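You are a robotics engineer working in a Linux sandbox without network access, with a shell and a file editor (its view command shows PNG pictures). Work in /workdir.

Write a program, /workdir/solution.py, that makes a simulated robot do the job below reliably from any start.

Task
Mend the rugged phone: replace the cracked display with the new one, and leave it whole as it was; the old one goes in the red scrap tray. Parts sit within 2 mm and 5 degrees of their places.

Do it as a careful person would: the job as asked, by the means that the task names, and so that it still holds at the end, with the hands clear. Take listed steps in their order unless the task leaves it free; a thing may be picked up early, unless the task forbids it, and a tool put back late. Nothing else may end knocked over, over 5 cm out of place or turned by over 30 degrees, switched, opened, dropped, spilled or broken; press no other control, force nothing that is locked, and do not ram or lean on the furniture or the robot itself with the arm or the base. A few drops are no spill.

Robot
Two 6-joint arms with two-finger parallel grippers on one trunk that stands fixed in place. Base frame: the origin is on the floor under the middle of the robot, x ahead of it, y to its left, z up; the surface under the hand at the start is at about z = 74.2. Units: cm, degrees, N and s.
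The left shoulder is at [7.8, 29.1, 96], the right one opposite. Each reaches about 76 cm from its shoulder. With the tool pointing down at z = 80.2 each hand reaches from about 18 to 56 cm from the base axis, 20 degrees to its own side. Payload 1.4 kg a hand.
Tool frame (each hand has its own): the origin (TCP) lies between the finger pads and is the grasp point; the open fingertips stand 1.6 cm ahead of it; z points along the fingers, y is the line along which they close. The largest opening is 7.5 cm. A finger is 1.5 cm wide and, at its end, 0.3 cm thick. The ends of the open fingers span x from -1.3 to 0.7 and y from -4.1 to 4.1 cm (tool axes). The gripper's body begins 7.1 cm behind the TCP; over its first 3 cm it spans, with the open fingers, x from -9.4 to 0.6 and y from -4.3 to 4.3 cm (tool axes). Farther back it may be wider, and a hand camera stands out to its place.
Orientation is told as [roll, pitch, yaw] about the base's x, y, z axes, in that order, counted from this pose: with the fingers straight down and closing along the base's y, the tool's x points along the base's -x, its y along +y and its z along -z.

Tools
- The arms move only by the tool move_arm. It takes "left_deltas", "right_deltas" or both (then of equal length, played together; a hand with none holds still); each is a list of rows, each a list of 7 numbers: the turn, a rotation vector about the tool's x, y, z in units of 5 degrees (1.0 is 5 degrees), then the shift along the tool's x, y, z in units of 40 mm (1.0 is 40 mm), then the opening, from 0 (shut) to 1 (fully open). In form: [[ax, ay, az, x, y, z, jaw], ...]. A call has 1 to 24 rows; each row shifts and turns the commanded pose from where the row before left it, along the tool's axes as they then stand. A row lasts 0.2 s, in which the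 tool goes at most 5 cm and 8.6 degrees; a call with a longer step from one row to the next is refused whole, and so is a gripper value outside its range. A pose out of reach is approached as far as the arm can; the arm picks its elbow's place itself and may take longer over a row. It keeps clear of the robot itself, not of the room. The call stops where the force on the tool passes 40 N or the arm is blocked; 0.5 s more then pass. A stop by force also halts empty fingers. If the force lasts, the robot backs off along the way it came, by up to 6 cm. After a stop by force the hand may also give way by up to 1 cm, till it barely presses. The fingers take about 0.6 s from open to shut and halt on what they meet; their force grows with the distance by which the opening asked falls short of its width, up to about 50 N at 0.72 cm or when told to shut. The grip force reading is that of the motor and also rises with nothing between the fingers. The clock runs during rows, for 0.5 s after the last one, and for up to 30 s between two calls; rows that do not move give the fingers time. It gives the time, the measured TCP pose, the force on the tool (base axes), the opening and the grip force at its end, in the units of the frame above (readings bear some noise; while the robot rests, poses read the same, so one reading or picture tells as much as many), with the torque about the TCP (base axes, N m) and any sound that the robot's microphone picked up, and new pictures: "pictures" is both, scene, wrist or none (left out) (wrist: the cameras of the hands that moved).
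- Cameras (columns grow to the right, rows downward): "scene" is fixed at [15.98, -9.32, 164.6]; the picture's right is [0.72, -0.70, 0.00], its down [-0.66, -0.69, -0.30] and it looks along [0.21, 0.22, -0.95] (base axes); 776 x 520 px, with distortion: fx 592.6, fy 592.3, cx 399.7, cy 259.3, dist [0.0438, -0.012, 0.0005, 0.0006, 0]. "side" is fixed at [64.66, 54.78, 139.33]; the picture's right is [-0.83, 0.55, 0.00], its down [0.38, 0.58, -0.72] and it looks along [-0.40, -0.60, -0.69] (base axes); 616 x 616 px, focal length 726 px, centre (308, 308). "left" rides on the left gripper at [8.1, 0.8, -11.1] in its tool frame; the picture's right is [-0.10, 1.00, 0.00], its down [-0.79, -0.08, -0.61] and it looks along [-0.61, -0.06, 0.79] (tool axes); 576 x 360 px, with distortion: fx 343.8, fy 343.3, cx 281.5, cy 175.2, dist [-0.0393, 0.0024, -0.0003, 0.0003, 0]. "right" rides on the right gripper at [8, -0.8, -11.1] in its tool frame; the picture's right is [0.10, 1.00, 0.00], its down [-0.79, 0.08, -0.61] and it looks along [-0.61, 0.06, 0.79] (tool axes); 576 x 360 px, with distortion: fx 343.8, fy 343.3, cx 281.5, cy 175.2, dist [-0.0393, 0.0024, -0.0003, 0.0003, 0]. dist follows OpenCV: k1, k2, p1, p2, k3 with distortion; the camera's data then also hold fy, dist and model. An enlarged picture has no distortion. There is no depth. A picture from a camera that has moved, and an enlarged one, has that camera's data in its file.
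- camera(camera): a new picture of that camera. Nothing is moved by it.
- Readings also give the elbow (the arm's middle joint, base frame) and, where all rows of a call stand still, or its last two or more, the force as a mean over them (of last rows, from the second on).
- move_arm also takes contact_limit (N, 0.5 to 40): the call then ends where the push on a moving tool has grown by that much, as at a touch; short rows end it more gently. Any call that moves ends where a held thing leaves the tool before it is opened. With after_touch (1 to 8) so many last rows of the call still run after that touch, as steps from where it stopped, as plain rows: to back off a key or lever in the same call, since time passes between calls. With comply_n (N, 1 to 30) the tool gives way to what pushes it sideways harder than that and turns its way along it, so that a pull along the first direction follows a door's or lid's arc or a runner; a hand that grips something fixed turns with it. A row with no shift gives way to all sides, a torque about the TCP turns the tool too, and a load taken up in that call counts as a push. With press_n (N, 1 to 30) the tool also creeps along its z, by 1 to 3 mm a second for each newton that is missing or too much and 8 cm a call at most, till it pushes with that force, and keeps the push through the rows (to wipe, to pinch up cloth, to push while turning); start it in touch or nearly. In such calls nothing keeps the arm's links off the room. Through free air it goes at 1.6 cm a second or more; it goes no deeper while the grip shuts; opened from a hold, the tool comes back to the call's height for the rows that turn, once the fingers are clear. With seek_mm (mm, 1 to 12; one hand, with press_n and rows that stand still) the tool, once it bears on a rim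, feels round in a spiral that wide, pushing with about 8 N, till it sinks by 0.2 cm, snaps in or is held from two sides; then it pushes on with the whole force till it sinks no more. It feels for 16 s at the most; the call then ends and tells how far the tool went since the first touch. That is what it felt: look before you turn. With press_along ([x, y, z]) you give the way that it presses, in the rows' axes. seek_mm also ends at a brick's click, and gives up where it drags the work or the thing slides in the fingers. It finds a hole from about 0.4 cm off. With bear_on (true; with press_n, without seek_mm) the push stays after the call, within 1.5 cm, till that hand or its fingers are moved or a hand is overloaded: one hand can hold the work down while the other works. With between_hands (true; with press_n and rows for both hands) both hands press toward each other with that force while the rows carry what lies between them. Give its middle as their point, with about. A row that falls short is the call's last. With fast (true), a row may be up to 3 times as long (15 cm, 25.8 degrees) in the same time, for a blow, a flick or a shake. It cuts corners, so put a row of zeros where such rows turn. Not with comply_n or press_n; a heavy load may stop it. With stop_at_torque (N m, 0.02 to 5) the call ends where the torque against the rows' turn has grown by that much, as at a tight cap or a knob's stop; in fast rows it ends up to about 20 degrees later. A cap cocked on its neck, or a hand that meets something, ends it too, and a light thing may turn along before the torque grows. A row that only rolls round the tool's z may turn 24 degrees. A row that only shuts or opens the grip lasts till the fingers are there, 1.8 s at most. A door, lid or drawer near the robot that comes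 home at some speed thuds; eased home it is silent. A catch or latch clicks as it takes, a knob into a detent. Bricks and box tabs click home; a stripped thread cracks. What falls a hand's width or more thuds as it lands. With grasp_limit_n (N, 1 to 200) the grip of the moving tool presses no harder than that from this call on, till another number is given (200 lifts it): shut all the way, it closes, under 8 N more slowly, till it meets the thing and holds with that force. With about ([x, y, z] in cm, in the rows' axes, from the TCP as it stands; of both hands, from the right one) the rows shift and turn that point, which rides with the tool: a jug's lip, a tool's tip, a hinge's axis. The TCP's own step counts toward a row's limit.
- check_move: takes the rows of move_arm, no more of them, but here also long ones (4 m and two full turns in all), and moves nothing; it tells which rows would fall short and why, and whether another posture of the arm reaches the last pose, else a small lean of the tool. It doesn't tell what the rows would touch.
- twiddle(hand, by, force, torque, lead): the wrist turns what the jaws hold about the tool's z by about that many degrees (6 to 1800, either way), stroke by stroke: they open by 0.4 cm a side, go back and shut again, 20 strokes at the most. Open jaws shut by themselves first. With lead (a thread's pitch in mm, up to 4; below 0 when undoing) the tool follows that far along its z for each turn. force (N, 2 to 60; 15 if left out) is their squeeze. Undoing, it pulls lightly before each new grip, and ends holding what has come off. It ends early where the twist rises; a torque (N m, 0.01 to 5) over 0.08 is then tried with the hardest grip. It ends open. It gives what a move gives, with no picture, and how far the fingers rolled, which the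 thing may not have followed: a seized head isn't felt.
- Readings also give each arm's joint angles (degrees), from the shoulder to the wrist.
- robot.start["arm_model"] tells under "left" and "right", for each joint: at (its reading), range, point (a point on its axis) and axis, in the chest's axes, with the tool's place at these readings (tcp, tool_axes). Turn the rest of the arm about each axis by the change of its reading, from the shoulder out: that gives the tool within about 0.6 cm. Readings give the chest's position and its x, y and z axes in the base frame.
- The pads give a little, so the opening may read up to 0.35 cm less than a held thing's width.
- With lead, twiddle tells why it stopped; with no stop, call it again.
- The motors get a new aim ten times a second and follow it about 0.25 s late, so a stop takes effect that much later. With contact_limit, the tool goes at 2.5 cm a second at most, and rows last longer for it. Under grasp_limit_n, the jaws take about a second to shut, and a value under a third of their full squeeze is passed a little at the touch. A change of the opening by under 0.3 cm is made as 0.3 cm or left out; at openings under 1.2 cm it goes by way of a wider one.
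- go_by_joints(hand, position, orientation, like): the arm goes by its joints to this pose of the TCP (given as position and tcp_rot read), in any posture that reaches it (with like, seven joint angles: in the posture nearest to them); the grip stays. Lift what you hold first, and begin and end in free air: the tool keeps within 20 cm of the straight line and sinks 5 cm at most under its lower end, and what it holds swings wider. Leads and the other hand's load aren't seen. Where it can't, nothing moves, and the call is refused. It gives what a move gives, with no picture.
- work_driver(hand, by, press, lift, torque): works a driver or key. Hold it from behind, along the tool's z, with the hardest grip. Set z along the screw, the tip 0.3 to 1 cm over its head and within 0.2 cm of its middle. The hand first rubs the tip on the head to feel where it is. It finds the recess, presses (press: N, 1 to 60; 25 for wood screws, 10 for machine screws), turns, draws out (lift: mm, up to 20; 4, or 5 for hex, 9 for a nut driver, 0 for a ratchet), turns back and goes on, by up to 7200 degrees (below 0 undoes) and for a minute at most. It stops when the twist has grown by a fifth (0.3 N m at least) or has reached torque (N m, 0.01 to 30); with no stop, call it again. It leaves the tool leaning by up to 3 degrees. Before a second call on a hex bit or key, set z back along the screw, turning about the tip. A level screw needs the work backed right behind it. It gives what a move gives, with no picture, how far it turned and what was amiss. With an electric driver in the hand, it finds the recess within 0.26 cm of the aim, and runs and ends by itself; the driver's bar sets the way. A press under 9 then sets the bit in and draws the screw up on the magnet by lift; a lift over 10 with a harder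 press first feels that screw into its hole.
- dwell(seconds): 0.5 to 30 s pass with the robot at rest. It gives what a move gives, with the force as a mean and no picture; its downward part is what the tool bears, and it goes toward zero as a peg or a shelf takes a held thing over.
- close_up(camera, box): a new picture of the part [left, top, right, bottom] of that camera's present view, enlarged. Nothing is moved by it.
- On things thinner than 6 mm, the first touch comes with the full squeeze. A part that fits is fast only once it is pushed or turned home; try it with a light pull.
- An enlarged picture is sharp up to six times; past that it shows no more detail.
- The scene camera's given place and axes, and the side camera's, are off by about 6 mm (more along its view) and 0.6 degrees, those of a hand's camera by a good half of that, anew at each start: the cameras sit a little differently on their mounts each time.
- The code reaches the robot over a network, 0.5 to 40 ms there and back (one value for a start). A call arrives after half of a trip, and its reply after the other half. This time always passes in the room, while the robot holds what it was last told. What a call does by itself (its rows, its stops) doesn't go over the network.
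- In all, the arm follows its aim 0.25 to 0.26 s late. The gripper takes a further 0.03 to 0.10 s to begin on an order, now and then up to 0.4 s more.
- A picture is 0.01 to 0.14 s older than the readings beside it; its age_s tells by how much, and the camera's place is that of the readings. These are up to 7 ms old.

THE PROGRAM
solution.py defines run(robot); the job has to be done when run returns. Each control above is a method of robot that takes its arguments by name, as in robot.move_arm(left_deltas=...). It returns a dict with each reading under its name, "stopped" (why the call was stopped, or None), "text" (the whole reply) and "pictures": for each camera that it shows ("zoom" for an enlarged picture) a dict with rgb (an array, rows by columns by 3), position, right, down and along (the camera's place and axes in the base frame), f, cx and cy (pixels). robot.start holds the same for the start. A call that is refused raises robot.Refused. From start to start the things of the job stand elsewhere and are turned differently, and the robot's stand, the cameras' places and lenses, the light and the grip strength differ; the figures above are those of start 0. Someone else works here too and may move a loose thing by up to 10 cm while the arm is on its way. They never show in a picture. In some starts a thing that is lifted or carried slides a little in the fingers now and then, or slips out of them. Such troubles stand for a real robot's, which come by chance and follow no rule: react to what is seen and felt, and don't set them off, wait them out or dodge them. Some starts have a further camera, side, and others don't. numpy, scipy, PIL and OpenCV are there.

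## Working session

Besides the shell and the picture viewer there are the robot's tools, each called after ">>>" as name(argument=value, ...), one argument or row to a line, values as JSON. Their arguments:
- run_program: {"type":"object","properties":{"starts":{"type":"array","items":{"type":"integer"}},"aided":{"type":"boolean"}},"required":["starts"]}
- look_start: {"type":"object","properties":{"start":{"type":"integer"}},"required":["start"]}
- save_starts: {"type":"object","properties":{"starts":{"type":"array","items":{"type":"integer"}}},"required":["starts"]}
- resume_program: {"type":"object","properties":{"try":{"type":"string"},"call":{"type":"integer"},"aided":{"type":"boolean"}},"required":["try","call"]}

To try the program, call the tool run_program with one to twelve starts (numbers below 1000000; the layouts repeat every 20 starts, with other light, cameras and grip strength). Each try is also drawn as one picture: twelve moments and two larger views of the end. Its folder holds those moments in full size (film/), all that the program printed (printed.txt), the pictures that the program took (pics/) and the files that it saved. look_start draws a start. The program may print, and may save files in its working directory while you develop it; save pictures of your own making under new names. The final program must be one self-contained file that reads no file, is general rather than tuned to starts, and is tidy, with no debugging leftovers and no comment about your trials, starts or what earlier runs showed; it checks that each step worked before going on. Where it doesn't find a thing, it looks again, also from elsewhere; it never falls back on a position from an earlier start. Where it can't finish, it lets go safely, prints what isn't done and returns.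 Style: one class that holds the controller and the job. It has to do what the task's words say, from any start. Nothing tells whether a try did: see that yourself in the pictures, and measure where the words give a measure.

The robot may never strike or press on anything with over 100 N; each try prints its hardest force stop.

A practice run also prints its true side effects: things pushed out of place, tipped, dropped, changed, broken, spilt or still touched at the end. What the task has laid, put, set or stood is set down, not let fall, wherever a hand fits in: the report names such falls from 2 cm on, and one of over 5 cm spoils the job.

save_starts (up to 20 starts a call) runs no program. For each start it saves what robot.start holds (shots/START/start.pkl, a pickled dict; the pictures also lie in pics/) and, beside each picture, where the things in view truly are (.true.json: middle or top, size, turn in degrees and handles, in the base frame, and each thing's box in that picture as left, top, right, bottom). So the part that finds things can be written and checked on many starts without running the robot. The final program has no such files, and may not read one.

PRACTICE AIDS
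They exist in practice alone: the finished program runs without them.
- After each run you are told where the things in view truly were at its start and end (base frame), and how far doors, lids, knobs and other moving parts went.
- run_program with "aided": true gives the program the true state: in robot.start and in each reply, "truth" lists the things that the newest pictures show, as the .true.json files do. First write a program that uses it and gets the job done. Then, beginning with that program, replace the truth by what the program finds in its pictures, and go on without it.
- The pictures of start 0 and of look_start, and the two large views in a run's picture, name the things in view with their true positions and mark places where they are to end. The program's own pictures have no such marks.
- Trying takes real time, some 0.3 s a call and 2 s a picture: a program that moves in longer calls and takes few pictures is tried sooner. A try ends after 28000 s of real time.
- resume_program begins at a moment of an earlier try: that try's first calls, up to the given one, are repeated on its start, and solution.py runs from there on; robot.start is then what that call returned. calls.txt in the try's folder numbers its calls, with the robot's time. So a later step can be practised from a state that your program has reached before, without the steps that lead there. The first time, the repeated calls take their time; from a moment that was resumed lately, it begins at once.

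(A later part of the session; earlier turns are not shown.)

```bash
cd /workdir; ls; ls dev; wc -l dev/p1.py dev/p2.py; cat dev/mk.sh; cat dev/p1.py
```

```text
__pycache__
dev
pics
runs
shots
solution.py
start0
ba.py
base.py
calt.py
ctl0.py
depth.py
dv.py
e11.py
e12.py
e13.py
e14.py
e15.py
e16.py
e17.py
e18.py
e19.py
e20.py
e21.py
e22.py
e23.py
e24.py
e25.py
e26.py
e27.py
e28.py
e29.py
e30.py
e31.py
e32.py
e33.py
e34.py
e35.py
ed.py
fing.py
fr.py
free.py
geo1.py
geo2.py
hand.py
harness.py
kfit.py
lag.py
lag2.py
mk.sh
mont.py
mv.py
p1.py
p1_041.py
p1_047.py
p1_049.py
p1_052.py
p2.py
p2_041.py
p2_047.py
p2_049.py
p2_052.py
p2_old.py
pegs.py
plot.py
r.py
res.py
resid.py
search.py
search2.py
t1.py
tab.py
tcal.py
top.py
vis0.py
x1.py
x2.py
  619 dev/p1.py
 1114 dev/p2.py
 1733 total
#!/bin/bash
# mk.sh [RUN:START CALL first-step-text]
cd /workdir; cat dev/p1.py dev/p2.py dev/harness.py > solution.py
if [ -n "$1" ]; then d=$(printf %03d ${1%:*})_start${1#*:}; ls runs/$d/state$(printf %04d $2).pkl; printf "_run=run\ndef run(robot): _run(robot,'$d/state%04d.pkl','$3')\n" $2 >> solution.py; fi
python3 -m py_compile solution.py; date
"""Replace the cracked display of a rugged phone.

The left hand takes the phone apart and builds it up again. The right hand holds the phone down
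while the snap fits are pulled off, and lays the old display in the scrap tray. Every grasp and
every fit is steered by matching the parts' edges in the hand camera's pictures.
Units are cm, degrees and N. A pose is a 4 x 4 matrix.
"""
import itertools

import cv2
import numpy as np
from scipy.ndimage import maximum_filter1d
from scipy.optimize import differential_evolution, linprog
from scipy.spatial import ConvexHull
from scipy.spatial.transform import Rotation


# ---------------------------------------------------------------- geometry

DOWN = np.diag([-1., 1., -1.])      # the tool's axes with the fingers straight down


def pose(place=(0, 0, 0), axes=None):
    T = np.eye(4)
    T[:3, 3] = place
    if axes is not None:
        T[:3, :3] = axes
    return T


def turn(x=0., y=0., z=0.):
    return Rotation.from_euler('xyz', [x, y, z], degrees=True).as_matrix()


def rise(height):
    return pose([0, 0, height])


def inv(T):
    return pose(-T[:3, :3].T @ T[:3, 3], T[:3, :3].T)


def apply(T, points):
    return np.asarray(points) @ T[:3, :3].T + T[:3, 3]


def twist(v):
    return pose(v[:3], Rotation.from_rotvec(v[3:], degrees=True).as_matrix())


def gap(A, B):
    """The shift and the rotation vector that lead from pose B to pose A."""
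    turned = Rotation.from_matrix(A[:3, :3] @ B[:3, :3].T).as_rotvec(degrees=True)
    return np.r_[A[:3, 3] - B[:3, 3], turned]


def stepped(T, v):
    return pose(T[:3, 3] + v[:3], twist(v)[:3, :3] @ T[:3, :3])


def between(A, B, step, angle):
    """Evenly spaced poses from just after A up to B."""
    v = gap(B, A)
    count = max(1, int(np.ceil(max(np.linalg.norm(v[:3]) / step, np.linalg.norm(v[3:]) / angle))))
    return [stepped(A, v * (i + 1) / count) for i in range(count)]


def heading(T):
    return np.degrees(np.arctan2(-T[0, 1], T[1, 1]))


def flat(x, y, z, yaw):
    return pose([x, y, z], turn(z=yaw))


def corners(x, y, z):
    return np.array(list(itertools.product(x, y, z)), float)


def sphere(count):
    """Directions spread evenly over a sphere, and the six along the axes."""
    z, angle = np.linspace(-1, 1, count), np.arange(count) * np.pi * (3 - 5 ** .5)
    return np.r_[np.c_[np.sqrt(1 - z ** 2) * np.cos(angle), np.sqrt(1 - z ** 2) * np.sin(angle), z], np.eye(3), -np.eye(3)]


DIRECTIONS = sphere(1500).astype(np.float32)


def extents(T, pieces):
    """Where each convex piece begins and ends along each of the directions."""
    along = [apply(T, piece).astype(np.float32) @ DIRECTIONS.T for piece in pieces]
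    return np.array([(a.min(0), a.max(0)) for a in along])


def clearance(these, those):
    """The narrowest gap between two sets of pieces, given by their extents."""
    return (those[:, None, 0] - these[None, :, 1]).max(2).min()


# ---------------------------------------------------------------- the arms

JOINTS = [0, 1, 3, 4, 5, 6]                         # the six joints among the seven readings
STIFFNESS = np.array([80., 80, 80, 10, 10, 10])     # N m per radian
BACKLASH = np.array([.1, 0, 0, .07, .09, .12])      # degrees by which a link trails its motor
FRICTION = [[.46, 1.35, .85, .66, .66, .6],         # degrees by which a joint trails, going up
            [.46, 1.85, 1.1, .68, .72, .62]]        # and going down


def arm_model(start, hand):
    model = start['arm_model'][hand]
    chest = pose(start['chest position'], np.array(start['chest axes']).T)
    axis = np.array(model['axis'])[JOINTS] @ chest[:3, :3].T
    tool = pose(model['tcp'], Rotation.from_matrix(np.array(model['tool_axes']).T).as_matrix())
    return dict(at=np.array(model['at'])[JOINTS], range=np.array(model['range'])[JOINTS],
                point=apply(chest, np.array(model['point'])[JOINTS]),
                axis=axis / np.linalg.norm(axis, axis=1)[:, None], tool=chest @ tool)


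def chain(arm, q):
    """The tool's pose, and a point on each joint's axis and its direction."""
    turns = Rotation.from_rotvec(arm['axis'] * (q - arm['at'])[:, None], degrees=True).as_matrix()
    T, points, axes = np.eye(4), [], []
    for point, axis, R in zip(arm['point'], arm['axis'], turns):
        points.append(apply(T, point))
        axes.append(T[:3, :3] @ axis)
        T = T @ pose(point - R @ point, R)
    return T @ arm['tool'], np.array(points), np.array(axes)


def forward(arm, q):
    return chain(arm, q)[0]


def jacobian(arm, q):
    T, points, axes = chain(arm, q)
    return np.vstack([np.radians(np.cross(axes, T[:3, 3] - points)).T, axes.T])


def inverse(arm, T, q):
    """Joint angles near q that give the pose T, or None."""
    q = np.array(q, float)
    for _ in range(25):
        error = gap(T, forward(arm, q))
        if np.abs(error).max() < 1e-3:
            return q
        J = jacobian(arm, q)
        step = np.linalg.solve(J.T @ J + 1e-5 * np.eye(6), J.T @ error)
        q += step * min(1, 25 / np.abs(step).max())
        q[2] = max(q[2], 15)
    return None


def posture(arm, T):
    """The elbow-up joint angles that give the pose T, or None if a joint would be near its end."""
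    wrist = apply(T, [-4.4, 0, -16.6]) - arm['point'][0]
    swing = -np.degrees(np.arctan2(wrist[1], wrist[0]))
    q = inverse(arm, T, [swing, 40, 85, 45, 90, 0])
    if q is None:
        return None
    q[5] = (q[5] + 180) % 360 - 180
    inside = (q > arm['range'][:, 0] + 5) & (q < arm['range'][:, 1] - 5)
    return q if inside.all() and q[2] > 35 else None


def pushing(arm, q, force):
    """The commanded pose that makes the soft joints, standing at q, push with this force."""
    torque = np.degrees(jacobian(arm, q)[:3].T @ force) / 100
    return forward(arm, q + np.degrees(torque / STIFFNESS))


# ---------------------------------------------------------------- what the things look like

# Colour, and how much darker and brighter than that it may appear next to its neighbours.
MATERIALS = dict(
    mat=((118, 138, 120), .7, 1.05), blue=((38, 61, 102), .65, 1.2), yellow=((148, 151, 44), .55, 1.1),
    orange=((203, 97, 28), .4, 1.1), grey=((88, 90, 88), .55, 1.4), black=((22, 22, 22), .5, 1.5),
    glass=((16, 16, 16), .4, 14), metal=((130, 132, 130), .45, 1.8), deck=((95, 96, 94), .8, 1.3),
    cell=((52, 52, 52), .8, 1.15), board=((30, 88, 48), .7, 1.2), red=((150, 52, 48), .5, 1.3),
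    finger=((42, 42, 42), .6, 1.2), shade=((118, 138, 120), .35, 1.2))
NAMES = list(MATERIALS)
MAT, SHADE, METAL, BLACK, GLASS, FINGER = map(NAMES.index, ('mat', 'shade', 'metal', 'black', 'glass', 'finger'))


def tones(rgb):
    """Brightness, red against green and yellow against blue, on a log scale."""
    r, g, b = np.moveaxis(np.log(np.asarray(rgb, np.float32) + 14), -1, 0)
    return np.stack([(r + g + b) / 5, r - g, (r + g) / 2 - b], -1)


TONE = tones([colour for colour, _, _ in MATERIALS.values()])
BRIGHTNESS = tones([[np.multiply(colour, k) for k in span] for colour, *span in MATERIALS.values()])[..., 0]


def block(material, x, y, z, radius=0., edges=True, step=.22):
    """An upright block with rounded corners: its bounding planes and points along its edges."""
    middle = np.array([np.mean(x), np.mean(y), np.mean(z)])
    core = np.array([np.ptp(x), np.ptp(y), np.ptp(z)]) / 2 - [radius, radius, 0]
    around = np.arange(16) * np.pi / 8
    normals = np.r_[np.c_[np.cos(around), np.sin(around), 0 * around], [[0, 0, 1], [0, 0, -1]]]
    offsets = normals @ middle + np.abs(normals) @ core + radius * (normals[:, 2] == 0)
    points, tangents = [], []
    for k in range(4 if edges else 0):
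        out = turn(z=90 * k)[:, 0].round()
        along = np.array([-out[1], out[0], 0])
        depth, half = abs(out @ core), abs(along @ core)
        count = int(2 * half / step)
        rim = [(out * (depth + radius) + along * half * (2 * (i + .5) / count - 1), out) for i in range(count)]
        count = int(np.ceil(2.4 * radius / step))
        for angle in (np.arange(count) + .5) / max(count, 1) * np.pi / 2:
            normal = out * np.cos(angle) + along * np.sin(angle)
            rim.append((out * depth + along * half + normal * radius, normal))
        for (point, normal), level in itertools.product(rim, (core[2], -core[2])[:1 + (core[2] > .03)]):
            points.append(middle + point + [0, 0, level])
            tangents.append([-normal[1], normal[0], 0])
    return dict(material=NAMES.index(material), normals=normals, offsets=offsets, corners=corners(x, y, z),
                points=np.reshape(points, (-1, 3)), tangents=np.reshape(tangents, (-1, 3)))


def lump(material, points):
    """A convex body that hides what lies behind it."""
    planes = np.resize(np.unique(ConvexHull(points).equations.round(5), axis=0), (18, 4))
    return dict(material=NAMES.index(material), normals=planes[:, :3], offsets=-planes[:, 3], corners=points,
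                points=np.zeros((0, 3)), tangents=np.zeros((0, 3)))


def span(half):
    return -half, half


def fixture_shape():
    shape = [block('blue', span(9.18), span(4.535), (0, .83), .79),
             block('black', span(5.2), span(1.9), (.83, 1.4), edges=False),
             lump('yellow', [[x, y, z] for x, y in ((7.5, -1.1), (7.5, 1.1), (8.9, 0)) for z in (.7, .85)])]
    for a, b in itertools.product((1, -1), repeat=2):
        shape += [block('black', (a * 5.75, a * 7.73), (b * 2.955, b * 3.38), (.83, 1.81)),
                  block('black', (a * 7.29, a * 7.73), (b * 1.18, b * 3.38), (.83, 1.81)),
                  block('metal', (a * 8.29, a * 8.89), (b * 3.645, b * 4.245), (.88, .92), .3, step=.15)]
    return shape


def body_shape():
    shape = [block('black', span(7.2), span(2.845), (1.39, 2.42), .5),
             block('deck', span(7.2), span(2.845), (2.42, 2.43), .5),
             block('cell', (-4.5, 1.38), span(2.), (2.43, 2.44), .3),
             block('board', (2.08, 4.59), span(2.), (2.43, 2.44), .2),
             block('orange', (5.21, 5.62), span(1.72), (2.43, 2.44))]
    for a in (1, -1):
        shape += [block('black', (a * 5.69, a * 6.555), span(2.4), (2.43, 2.55)),
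                  block('black', span(4.98), (a * 2.52, a * 2.665), (2.43, 2.56))]
        shape += [block('metal', (a * 5.85, a * 6.15), (b * 1.45, b * 1.75), (2.55, 2.86), .15, edges=False)
                  for b in (1, -1)]
    return shape


def display_shape(dark=0):
    """Its polished sides may mirror something dark, up to so far from its middle."""
    shape = [block('metal', span(5.19), span(2.5), (0, .45), .3, edges=False),
             block('glass', span(5.19), span(2.505), (.45, .47), .3),
             block('orange', (5, 5.65), span(1.72), (0, .08)),
             block('metal', (-5.65, -5), span(1.72), (0, .08))]
    return shape + [block('glass', span(dark), span(2.505), (0, .45), .1, edges=dark > 5)] * bool(dark)


def bracket_shape(seated=False):
    """On the mat, the mat shows in its holes and in its polished sides."""
    shape = [block('metal', span(.52), span(2.2), (0 if seated else .37, .39), step=.15)]
    shape += [block('mat', span(.52), span(2.2), (0, .37), edges=False)] * (not seated)
    return shape + [block('cell' if seated else 'mat', span(.205), (b * 1.395, b * 1.805), (.39, .4), .205, step=.12)
                    for b in (1, -1)]


def bezel_shape():
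    shape = []
    for a in (1, -1):
        shape += [block('yellow', span(6.7), (a * 2.29, a * 3.005), (.66, .68)),
                  block('yellow', span(6.7), (a * 2.72, a * 3.005), (0, .66)),
                  block('yellow', (a * 4.98, a * 6.7), span(2.5), (.66, .68)),
                  block('yellow', (a * 6.2, a * 7.2), span(3.005), (0, .68), .5),
                  block('black', (a * 5.36, a * 5.52), span(.8), (.68, .7), edges=False)]
    return shape


def bumper_shape(material, end):
    return [block(material, span(.835), span(3.275), (.98, 1.33), .18),
            block(material, (end * .6, end * .86), span(3.065), (0, .98))] + [
        block(material, (-end * .85, end * .86), (b * 3.065, b * 3.305), (0, .98)) for b in (1, -1)]


def tray_shape():
    shape = [block('red', span(8.), span(5.5), (0, .4), .9)]
    for a in (1, -1):
        shape += [block('red', span(7.4), (a * 5.2, a * 5.5), (.4, 2.4)),
                  block('red', (a * 7.7, a * 8.), span(4.9), (.4, 2.4))]
    return shape


def rest_shape():
    return [block('black', span(3.4), span(2.), (0, 1.1), edges=False)]


def hand_pieces(hand, opening, margin=0.):
    """The corners of the convex pieces of a hand: fingers from the tips up, body, wrist and camera."""
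    levels = [(1.6 + margin, -.45, .3), (.2, -1.75, .65), (-2, -3.7, 1.6), (-5.2, -6.2, 2.6), (-6.2, -9.4, 3.5),
              (-7.3, -9.4, 3.5)]
    pieces = [np.array([[x, side * y, z] for z, back, thick in pair for x in (back - margin, .65 + margin)
                        for y in (opening / 2 - margin, opening / 2 + thick + margin)])
              for pair in zip(levels, levels[1:]) for side in (1, -1)]
    side = 1 if hand == 'left' else -1
    camera = pose([8.1, .8 * side, -11.1], turn(y=-37.6))
    return pieces + [corners((-9.4 - margin, .65 + margin), span(4.3 + margin), (-10.1, -7.1 + margin)),
                     corners((-7.4, -1.4), span(3), (-22, -10)),
                     apply(camera, corners(span(1.3), span(1.3), (-2.6, -.4)))]


def hand_shape(hand, opening, margin):
    return [lump('finger', piece) for piece in hand_pieces(hand, opening, margin)]


def finger_outline(opening):
    """Points along the fingers' outline as the hand camera sees it, and their tangents."""
    lines = [((-1.711, .006, .2), (-.504, .016, 1.618), 8), ((-.504, .016, 1.618), (.6, .016, 1.608), 8),
             ((.62, .14, 1.6), (.62, .22, 1.6), 4), ((.65, .271, 1.55), (.65, .55, 0), 12)]
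    points, tangents = [], []
    for side, (a, b, count) in itertools.product((1, -1), lines):
        a, b = (np.add(end, [0, opening / 2, 0]) * [1, side, 1] for end in (a, b))
        points += list(np.linspace(a + .12 * (b - a), b - .12 * (b - a), count))
< truncated lines 413-428 >
...position'], axes))


def pixels(view, points):
    return points[..., :2] / np.maximum(points[..., 2:], 1e-3) * view['f'] + view['centre']


def read_at(image, uv):
    uv = uv.astype(np.float32)
    return cv2.remap(image, uv[..., 0], uv[..., 1], cv2.INTER_LINEAR, borderMode=cv2.BORDER_REPLICATE)


def placed(scene, name):
    """The pose of a node of a scene in the frame of the scene's root."""
    return placed(scene, scene[name]['on']) @ scene[name]['pose'] if name in scene else np.eye(4)


def cast(view, scene, uv):
    """The depth and the material of what each pixel shows; the mat where it shows nothing else."""
    depth, material = np.full(len(uv), 1e3), np.zeros(len(uv), int)
    for name in [name for name, node in scene.items() if node.get('shape')]:
        T = placed(scene, name)
        outline = pixels(view, apply(T, np.concatenate([solid['corners'] for solid in scene[name]['shape']])))
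        near = np.flatnonzero(((uv > outline.min(0)) & (uv < outline.max(0))).all(1))
        rays = np.c_[(uv[near] - view['centre']) / view['f'], np.ones(len(near))].astype(np.float32)
        for solid in scene[name]['shape'] if len(near) else ():
            normals = solid['normals'] @ T[:3, :3].T
            slope = normals.astype(np.float32) @ rays.T + 1e-9
            reach = (solid['offsets'] + normals @ T[:3, 3]).astype(np.float32)[:, None] / slope
            enter, leave = np.where(slope < 0, reach, -1e3).max(0), np.where(slope > 0, reach, 1e3).min(0)
            hit = (0 < enter) & (enter < leave) & (enter < depth[near] - 1e-3)
            depth[near[hit]], material[near[hit]] = enter[hit], solid['material']
    return depth, material


def project_edges(view, T, points, tangents):
    uv = pixels(view, apply(T, points))
    along = pixels(view, apply(T, points + .01 * tangents)) - uv
    along /= np.linalg.norm(along, axis=1)[:, None] + 1e-9
    return dict(points=points, at=apply(T, points), uv=uv, normal=np.c_[-along[:, 1], along[:, 0]],
                lengthwise=np.abs(tangents[:, 0]) > np.abs(tangents[:, 1]))


def chosen(samples, keep):
    return {key: value[keep] for key, value in samples.items()}


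def visible_edges(view, scene, names, beyond=-5):
    """The points on these things' edges that show as a border between two materials,
    in the picture or so many pixels beyond it."""
    found = []
    for name in names:
        points, tangents = (np.concatenate([solid[key] for solid in scene[name]['shape']])
                            for key in ('points', 'tangents'))
        found.append(dict(project_edges(view, placed(scene, name), points, tangents),
                          name=np.full(len(points), name)))
    S = {key: np.concatenate([part[key] for part in found]) for key in found[0]}
    S = chosen(S, (S['at'][:, 2] > 1) & (S['uv'] > -beyond).all(1) & (S['uv'] < view['size'] + beyond).all(1))
    beside = S['uv'] + np.array([-3.5, -1, 1, 3.5])[:, None, None] * S['normal']
    depth, material = (a.reshape(4, -1) for a in cast(view, scene, beside.reshape(-1, 2)))
    S['a'], S['b'] = material[1], material[2]
    behind = (depth - S['at'][:, 2]) / (.08 + 4 * S['at'][:, 2] / view['f'])
    in_front = (np.abs(behind[1:3]) < 1).any(0) & (behind > -3).all(0)
    border = (material[0] == S['a']) & (S['a'] != S['b']) & (S['b'] == material[3])
    dark = np.isin(material, (BLACK, GLASS)).all(0)
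    return chosen(S, in_front & border & ~dark & (material != FINGER).all(0))


def by_tint(S):
    """The samples between metal and mat, which differ in tint but not reliably in brightness."""
    return ((np.minimum(S['a'], S['b']) == MAT) & (np.maximum(S['a'], S['b']) == METAL))[:, None, None]


def likeness(S, change):
    """How much each change of tone looks like the border between its sample's two materials."""
    a, b = S['a'][:, None], S['b'][:, None]
    change = np.where(by_tint(S), change * [0, 2, 1], change)
    expected = np.broadcast_to(TONE[b] - TONE[a], change.shape).copy()
    size = np.clip(np.linalg.norm(expected, axis=-1), .25, .6)
    expected[..., 0] = np.clip(change[..., 0], BRIGHTNESS[b, 0] - BRIGHTNESS[a, 1], BRIGHTNESS[b, 1] - BRIGHTNESS[a, 0])
    along = (change * expected).sum(-1) / (np.linalg.norm(expected, axis=-1) + 1e-3)
    cosine = along / (np.linalg.norm(change, axis=-1) + .01)
    return np.sqrt(np.clip(along / size, 0, 1.3)) * np.clip(cosine, 0, 1) ** 3


def find_edges(view, S, reach):
    """Search across each sample for its border; gives where it is and how good it looks."""
    if not len(S['uv']):
        return S['uv'], np.zeros(0)
    steps = np.arange(-reach - 4, reach + 4.01, .5)
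    line = S['uv'][:, None] + steps[:, None] * S['normal'][:, None]
    profile = sum(read_at(view['rgb'], line + k * S['normal'][:, None, ::-1] * [1, -1]) for k in (-1.5, 0, 1.5)) / 3
    tone = tones(profile)
    score = likeness(S, tone[:, 12:-4] - tone[:, 4:-12])
    best = (score * (1 - .35 * (steps[8:-8] / reach) ** 2)).argmax(1)
    rows = np.arange(len(best))
    quality = score[rows, best]
    profile = np.where(by_tint(S), 100 * tone * [0, 1, 0], profile)
    for _ in range(2):
        window = profile[rows[:, None], best[:, None] + np.arange(2, 15)]
        before, after = window[:, :2].mean(1, keepdims=True), window[:, -2:].mean(1, keepdims=True)
        share = ((window - before) * (after - before)).sum(2) / (((after - before) ** 2).sum(2) + 1e-3)
        offset = steps[best + 8] + (.5 - np.clip(share[:, 1:-1], -.2, 1.2)).sum(1) / 2
        best = np.clip(np.round((offset + reach) * 2).astype(int), 0, score.shape[1] - 1)
    return S['uv'] + offset[:, None] * S['normal'], quality


def find_shifts(view, S, axes, reach, scale=3):
    """The few shifts along the first two of these axes, up to reach, under which the samples match best.
    Lengthwise and crosswise edges count alike, however many there are of each."""
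    if not len(S['uv']):
        return []
    small = cv2.resize(view['rgb'], None, fx=1 / scale, fy=1 / scale, interpolation=cv2.INTER_AREA)
    small = cv2.GaussianBlur(tones(small), (0, 0), .7)
    step = max(scale * np.median(S['at'][:, 2]) / view['f'], reach / 30)
    grid = np.arange(-(reach // step), reach // step + 1) * step
    shifts = np.stack(np.meshgrid(grid, grid), -1).reshape(-1, 2) @ axes[:, :2].T
    groups = [np.flatnonzero(S['lengthwise'] == kind) for kind in (False, True)]
    S = chosen(S, np.concatenate([rows[::len(rows) // 80 + 1] for rows in groups]))
    uv = pixels(view, S['at'][:, None] + shifts)
    sides = [read_at(small, (uv + k * S['normal'][:, None] + .5) / scale - .5) for k in (-4, 4)]
    inside = ((uv > 0) & (uv < view['size'])).all(-1)
    score = np.where(inside, likeness(S, sides[1] - sides[0]), .2).mean(0)
    distance = np.linalg.norm(shifts, axis=1)
    score *= 1 - .15 * (distance / reach) ** 2
    best = []
    for _ in range(3):
        best.append(shifts[score.argmax()])
        score[np.linalg.norm(shifts - best[-1], axis=1) < 4 * step] = 0
    return best


def adjust(view, scene, priors, S, seen, quality, tolerance):
    """Move the scene's free nodes so that the samples fall on the borders seen; gives the misses."""
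    def carried_by(name, node):
        return name == node or name in scene and carried_by(scene[name]['on'], node)

    groups = {name: S['name'] == name for name in set(S['name'])}
    for _ in range(5):
        points = np.zeros_like(S['points'])
        for name, rows in groups.items():
            points[rows] = apply(placed(scene, name), S['points'][rows])
        miss = ((pixels(view, points) - seen) * S['normal']).sum(1)
        depth = points[:, 2:]
        slope = np.c_[S['normal'], -(S['normal'] * points[:, :2] / depth).sum(1)] * view['f'] / depth
        columns, drift = [], []
        for node, (start, spread) in priors.items():
            T = placed(scene, node)
            rows = np.isin(S['name'], [name for name in groups if carried_by(name, node)])
            lever = np.radians(np.cross(points - T[:3, 3], slope))
            columns.append(np.c_[slope @ T[:3, :3], lever @ T[:3, :3]] * rows[:, None])
            drift.append(gap(inv(start) @ scene[node]['pose'], np.eye(4)))
        J = np.hstack(columns)
        firmness = 1 / np.concatenate([spread for _, spread in priors.values()]) ** 2
        weight = (quality > .4) * quality / (1 + (miss / tolerance) ** 2) ** 2 / (1.5 * tolerance) ** 2
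        step = -np.linalg.solve(J.T @ (J * weight[:, None]) + np.diag(firmness),
                                J.T @ (weight * miss) + firmness * np.concatenate(drift))
        for node, v in zip(priors, step.reshape(-1, 6)):
            scene[node]['pose'] = scene[node]['pose'] @ twist(v)
    return miss


def track(view, scene, names, spreads, search=0):
    """Fit the nodes named in spreads, each within its six spreads, to the edges of the named things, which
    may be as far off as search. Gives the share of the edges that match, lengthwise and crosswise alike."""
    def restore(poses):
        for node in priors:
            scene[node]['pose'] = poses[node]

    def fit(start, shift, reaches):
        restore(start)
        if shift is not None:
            S = visible_edges(view, scene, names, 40 * search)
            adjust(view, scene, priors, S, pixels(view, S['at'] + shift), np.ones(len(S['uv'])), 8.)
        for reach in reaches:
            S = visible_edges(view, scene, names)
            seen, quality = find_edges(view, S, reach)
            miss = adjust(view, scene, priors, S, seen, quality, max(1., reach / 3))
        good = (quality > .4) & (np.abs(miss) < 1.3)
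        overall = good.sum() / max(len(good), 30)
        shares = [(good[kind].sum() + 6 * overall) / (kind.sum() + 6) for kind in (S['lengthwise'], ~S['lengthwise'])]
        return np.mean(shares), {node: scene[node]['pose'] for node in priors}

    def shifts(poses, reach):
        restore(poses)
        S = visible_edges(view, scene, names, 40 * search)
        planes = [np.eye(3)] * (reach > 2) + [placed(scene, names[0])[:3, :3]]
        return [(poses, shift, (12, 7, 4, 3)) for axes in planes for shift in find_shifts(view, S, axes, reach)]

    def beginnings():
        if search:
            yield from shifts(first, search)
        else:
            yield from ((first, None, reaches) for reaches in ((6, 4, 3), (12, 7, 4, 3)))
        yield from shifts(best[1], max(search, .6))

    priors = {node: (scene[node]['pose'], np.array(spread, float)) for node, spread in spreads.items()}
    first = {node: scene[node]['pose'] for node in priors}
    best = (0, first)
    for beginning in beginnings():
        best = max(best, fit(*beginning), key=lambda result: result[0])
        if best[0] > .88:
            break
    restore(best[1])
    return best[0]


# ---------------------------------------------------------------- the bench from above

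BENCH = 74.2                # the height of the mat
CELL = .2
GRID = np.stack(np.meshgrid(np.arange(12, 68, CELL), np.arange(-44, 56, CELL), indexing='ij'), -1)


def grown(mask, by):
    return cv2.dilate(mask.astype(np.uint8), np.ones((2 * round(by / CELL) + 1,) * 2)) > 0


def overhead(view, scene, height):
    """The tones of a picture on a level plane of the bench, relative to the mat's, and the materials
    that the scene would show there. What is out of the picture counts as hidden by a finger."""
    uv = pixels(view, apply(placed(scene, 'bench'), np.dstack([GRID, np.full(GRID.shape[:2], height)])))
    inside = ((uv > 3) & (uv < view['size'] - 4)).all(-1)
    known = np.full(inside.shape, FINGER)
    known[inside] = cast(view, scene, uv[inside])[1]
    known[grown(known == FINGER, .6)] = FINGER
    rgb = read_at(cv2.GaussianBlur(view['rgb'], (0, 0), .8), uv)
    tint = tones(rgb)[..., 1:]
    greenish = (known == MAT) & (np.linalg.norm(tint - TONE[MAT, 1:], axis=-1) < .2) & (rgb[..., 1] > 50)
    if greenish.sum() < 1000:
        return tones(rgb), np.full(inside.shape, FINGER)
    mat = greenish & (tint[..., 0] <= np.percentile(tint[greenish, 0], 20))
    for _ in range(3):
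        mat = greenish & (np.linalg.norm(tint - np.median(tint[mat], axis=0), axis=-1) < .07)
    return tones(rgb * np.array(MATERIALS['mat'][0]) / np.median(rgb[mat], axis=0)), known


def resemblance(tone, material):
    """How much each tone looks like a material, from 0 to 1."""
    tint = TONE[material, 1:]
    off_tint = np.linalg.norm(tone[..., 1:] - tint, axis=-1) / (.07 + .3 * max(0, np.linalg.norm(tint) - .2))
    off_light = (tone[..., 0] - np.clip(tone[..., 0], *BRIGHTNESS[material])) / .2
    return np.exp(-(off_tint ** 2 + off_light ** 2) / 2)


def from_above(things, radius):
    """The materials that these things show from above, ringed by mat; -1 elsewhere."""
    steps = np.arange(-round(radius / CELL), round(radius / CELL) + 1)
    uv = np.stack(np.meshgrid(steps, -steps, indexing='ij'), -1).reshape(-1, 2)
    scene = dict(things, bench=dict(on='camera', pose=pose([0, 0, 200], np.diag([1., -1, -1]))))
    depth, material = (a.reshape(len(steps), -1) for a in cast(dict(f=200 / CELL, centre=0), scene, uv))
    away = cv2.distanceTransform((depth >= 1e3).astype(np.uint8), cv2.DIST_L2, 3) * CELL
    return np.where((away == 0) | (away > .5) & (away < 1.5), material, -1).astype(np.float32)


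def best_places(template, tone, known):
    """The few places and headings, best first, at which the bench looks like the template
    rather than like what is known to be there, and like what is known all around."""
    expected = np.max([grown(known == m, .2) * resemblance(tone, {MAT: SHADE, GLASS: BLACK}.get(m, m))
                       for m in np.unique(known)], axis=0)
    materials = [m for m in np.unique(template).astype(int) if m >= 0 and (template == m).sum() > 20]
    looks = {m: expected if m == MAT else resemblance(tone, m) * (1 - .8 * expected) for m in materials}
    looks = {m: np.where(known == FINGER, .3, look).astype(np.float32) for m, look in looks.items()}
    weight = {m: np.sqrt((template == m).sum()) for m in materials if m != MAT}
    middle, yaws, scores = (len(template) - 1) / 2, np.arange(-90, 90, 7.5), []
    for yaw in yaws:
        turned = cv2.warpAffine(template, cv2.getRotationMatrix2D((middle, middle), yaw, 1), template.shape,
                                flags=cv2.INTER_NEAREST, borderValue=-1)
        mean = {m: cv2.filter2D(looks[m], -1, (turned == m) / np.float32((turned == m).sum()),
                                borderType=cv2.BORDER_CONSTANT) for m in materials}
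        scores.append(mean[MAT] ** 2 * sum(mean[m] * weight[m] for m in weight) / sum(weight.values()))
    best, score = np.argmax(scores, 0), np.max(scores, 0)
    found = []
    while score.max() > .12 and len(found) < 4:
        cell = np.unravel_index(score.argmax(), score.shape)
        found.append((*GRID[cell], yaws[best[cell]]))
        score[np.linalg.norm(GRID - GRID[cell], axis=-1) < 1 + middle * CELL / 4] = 0
    return found
```

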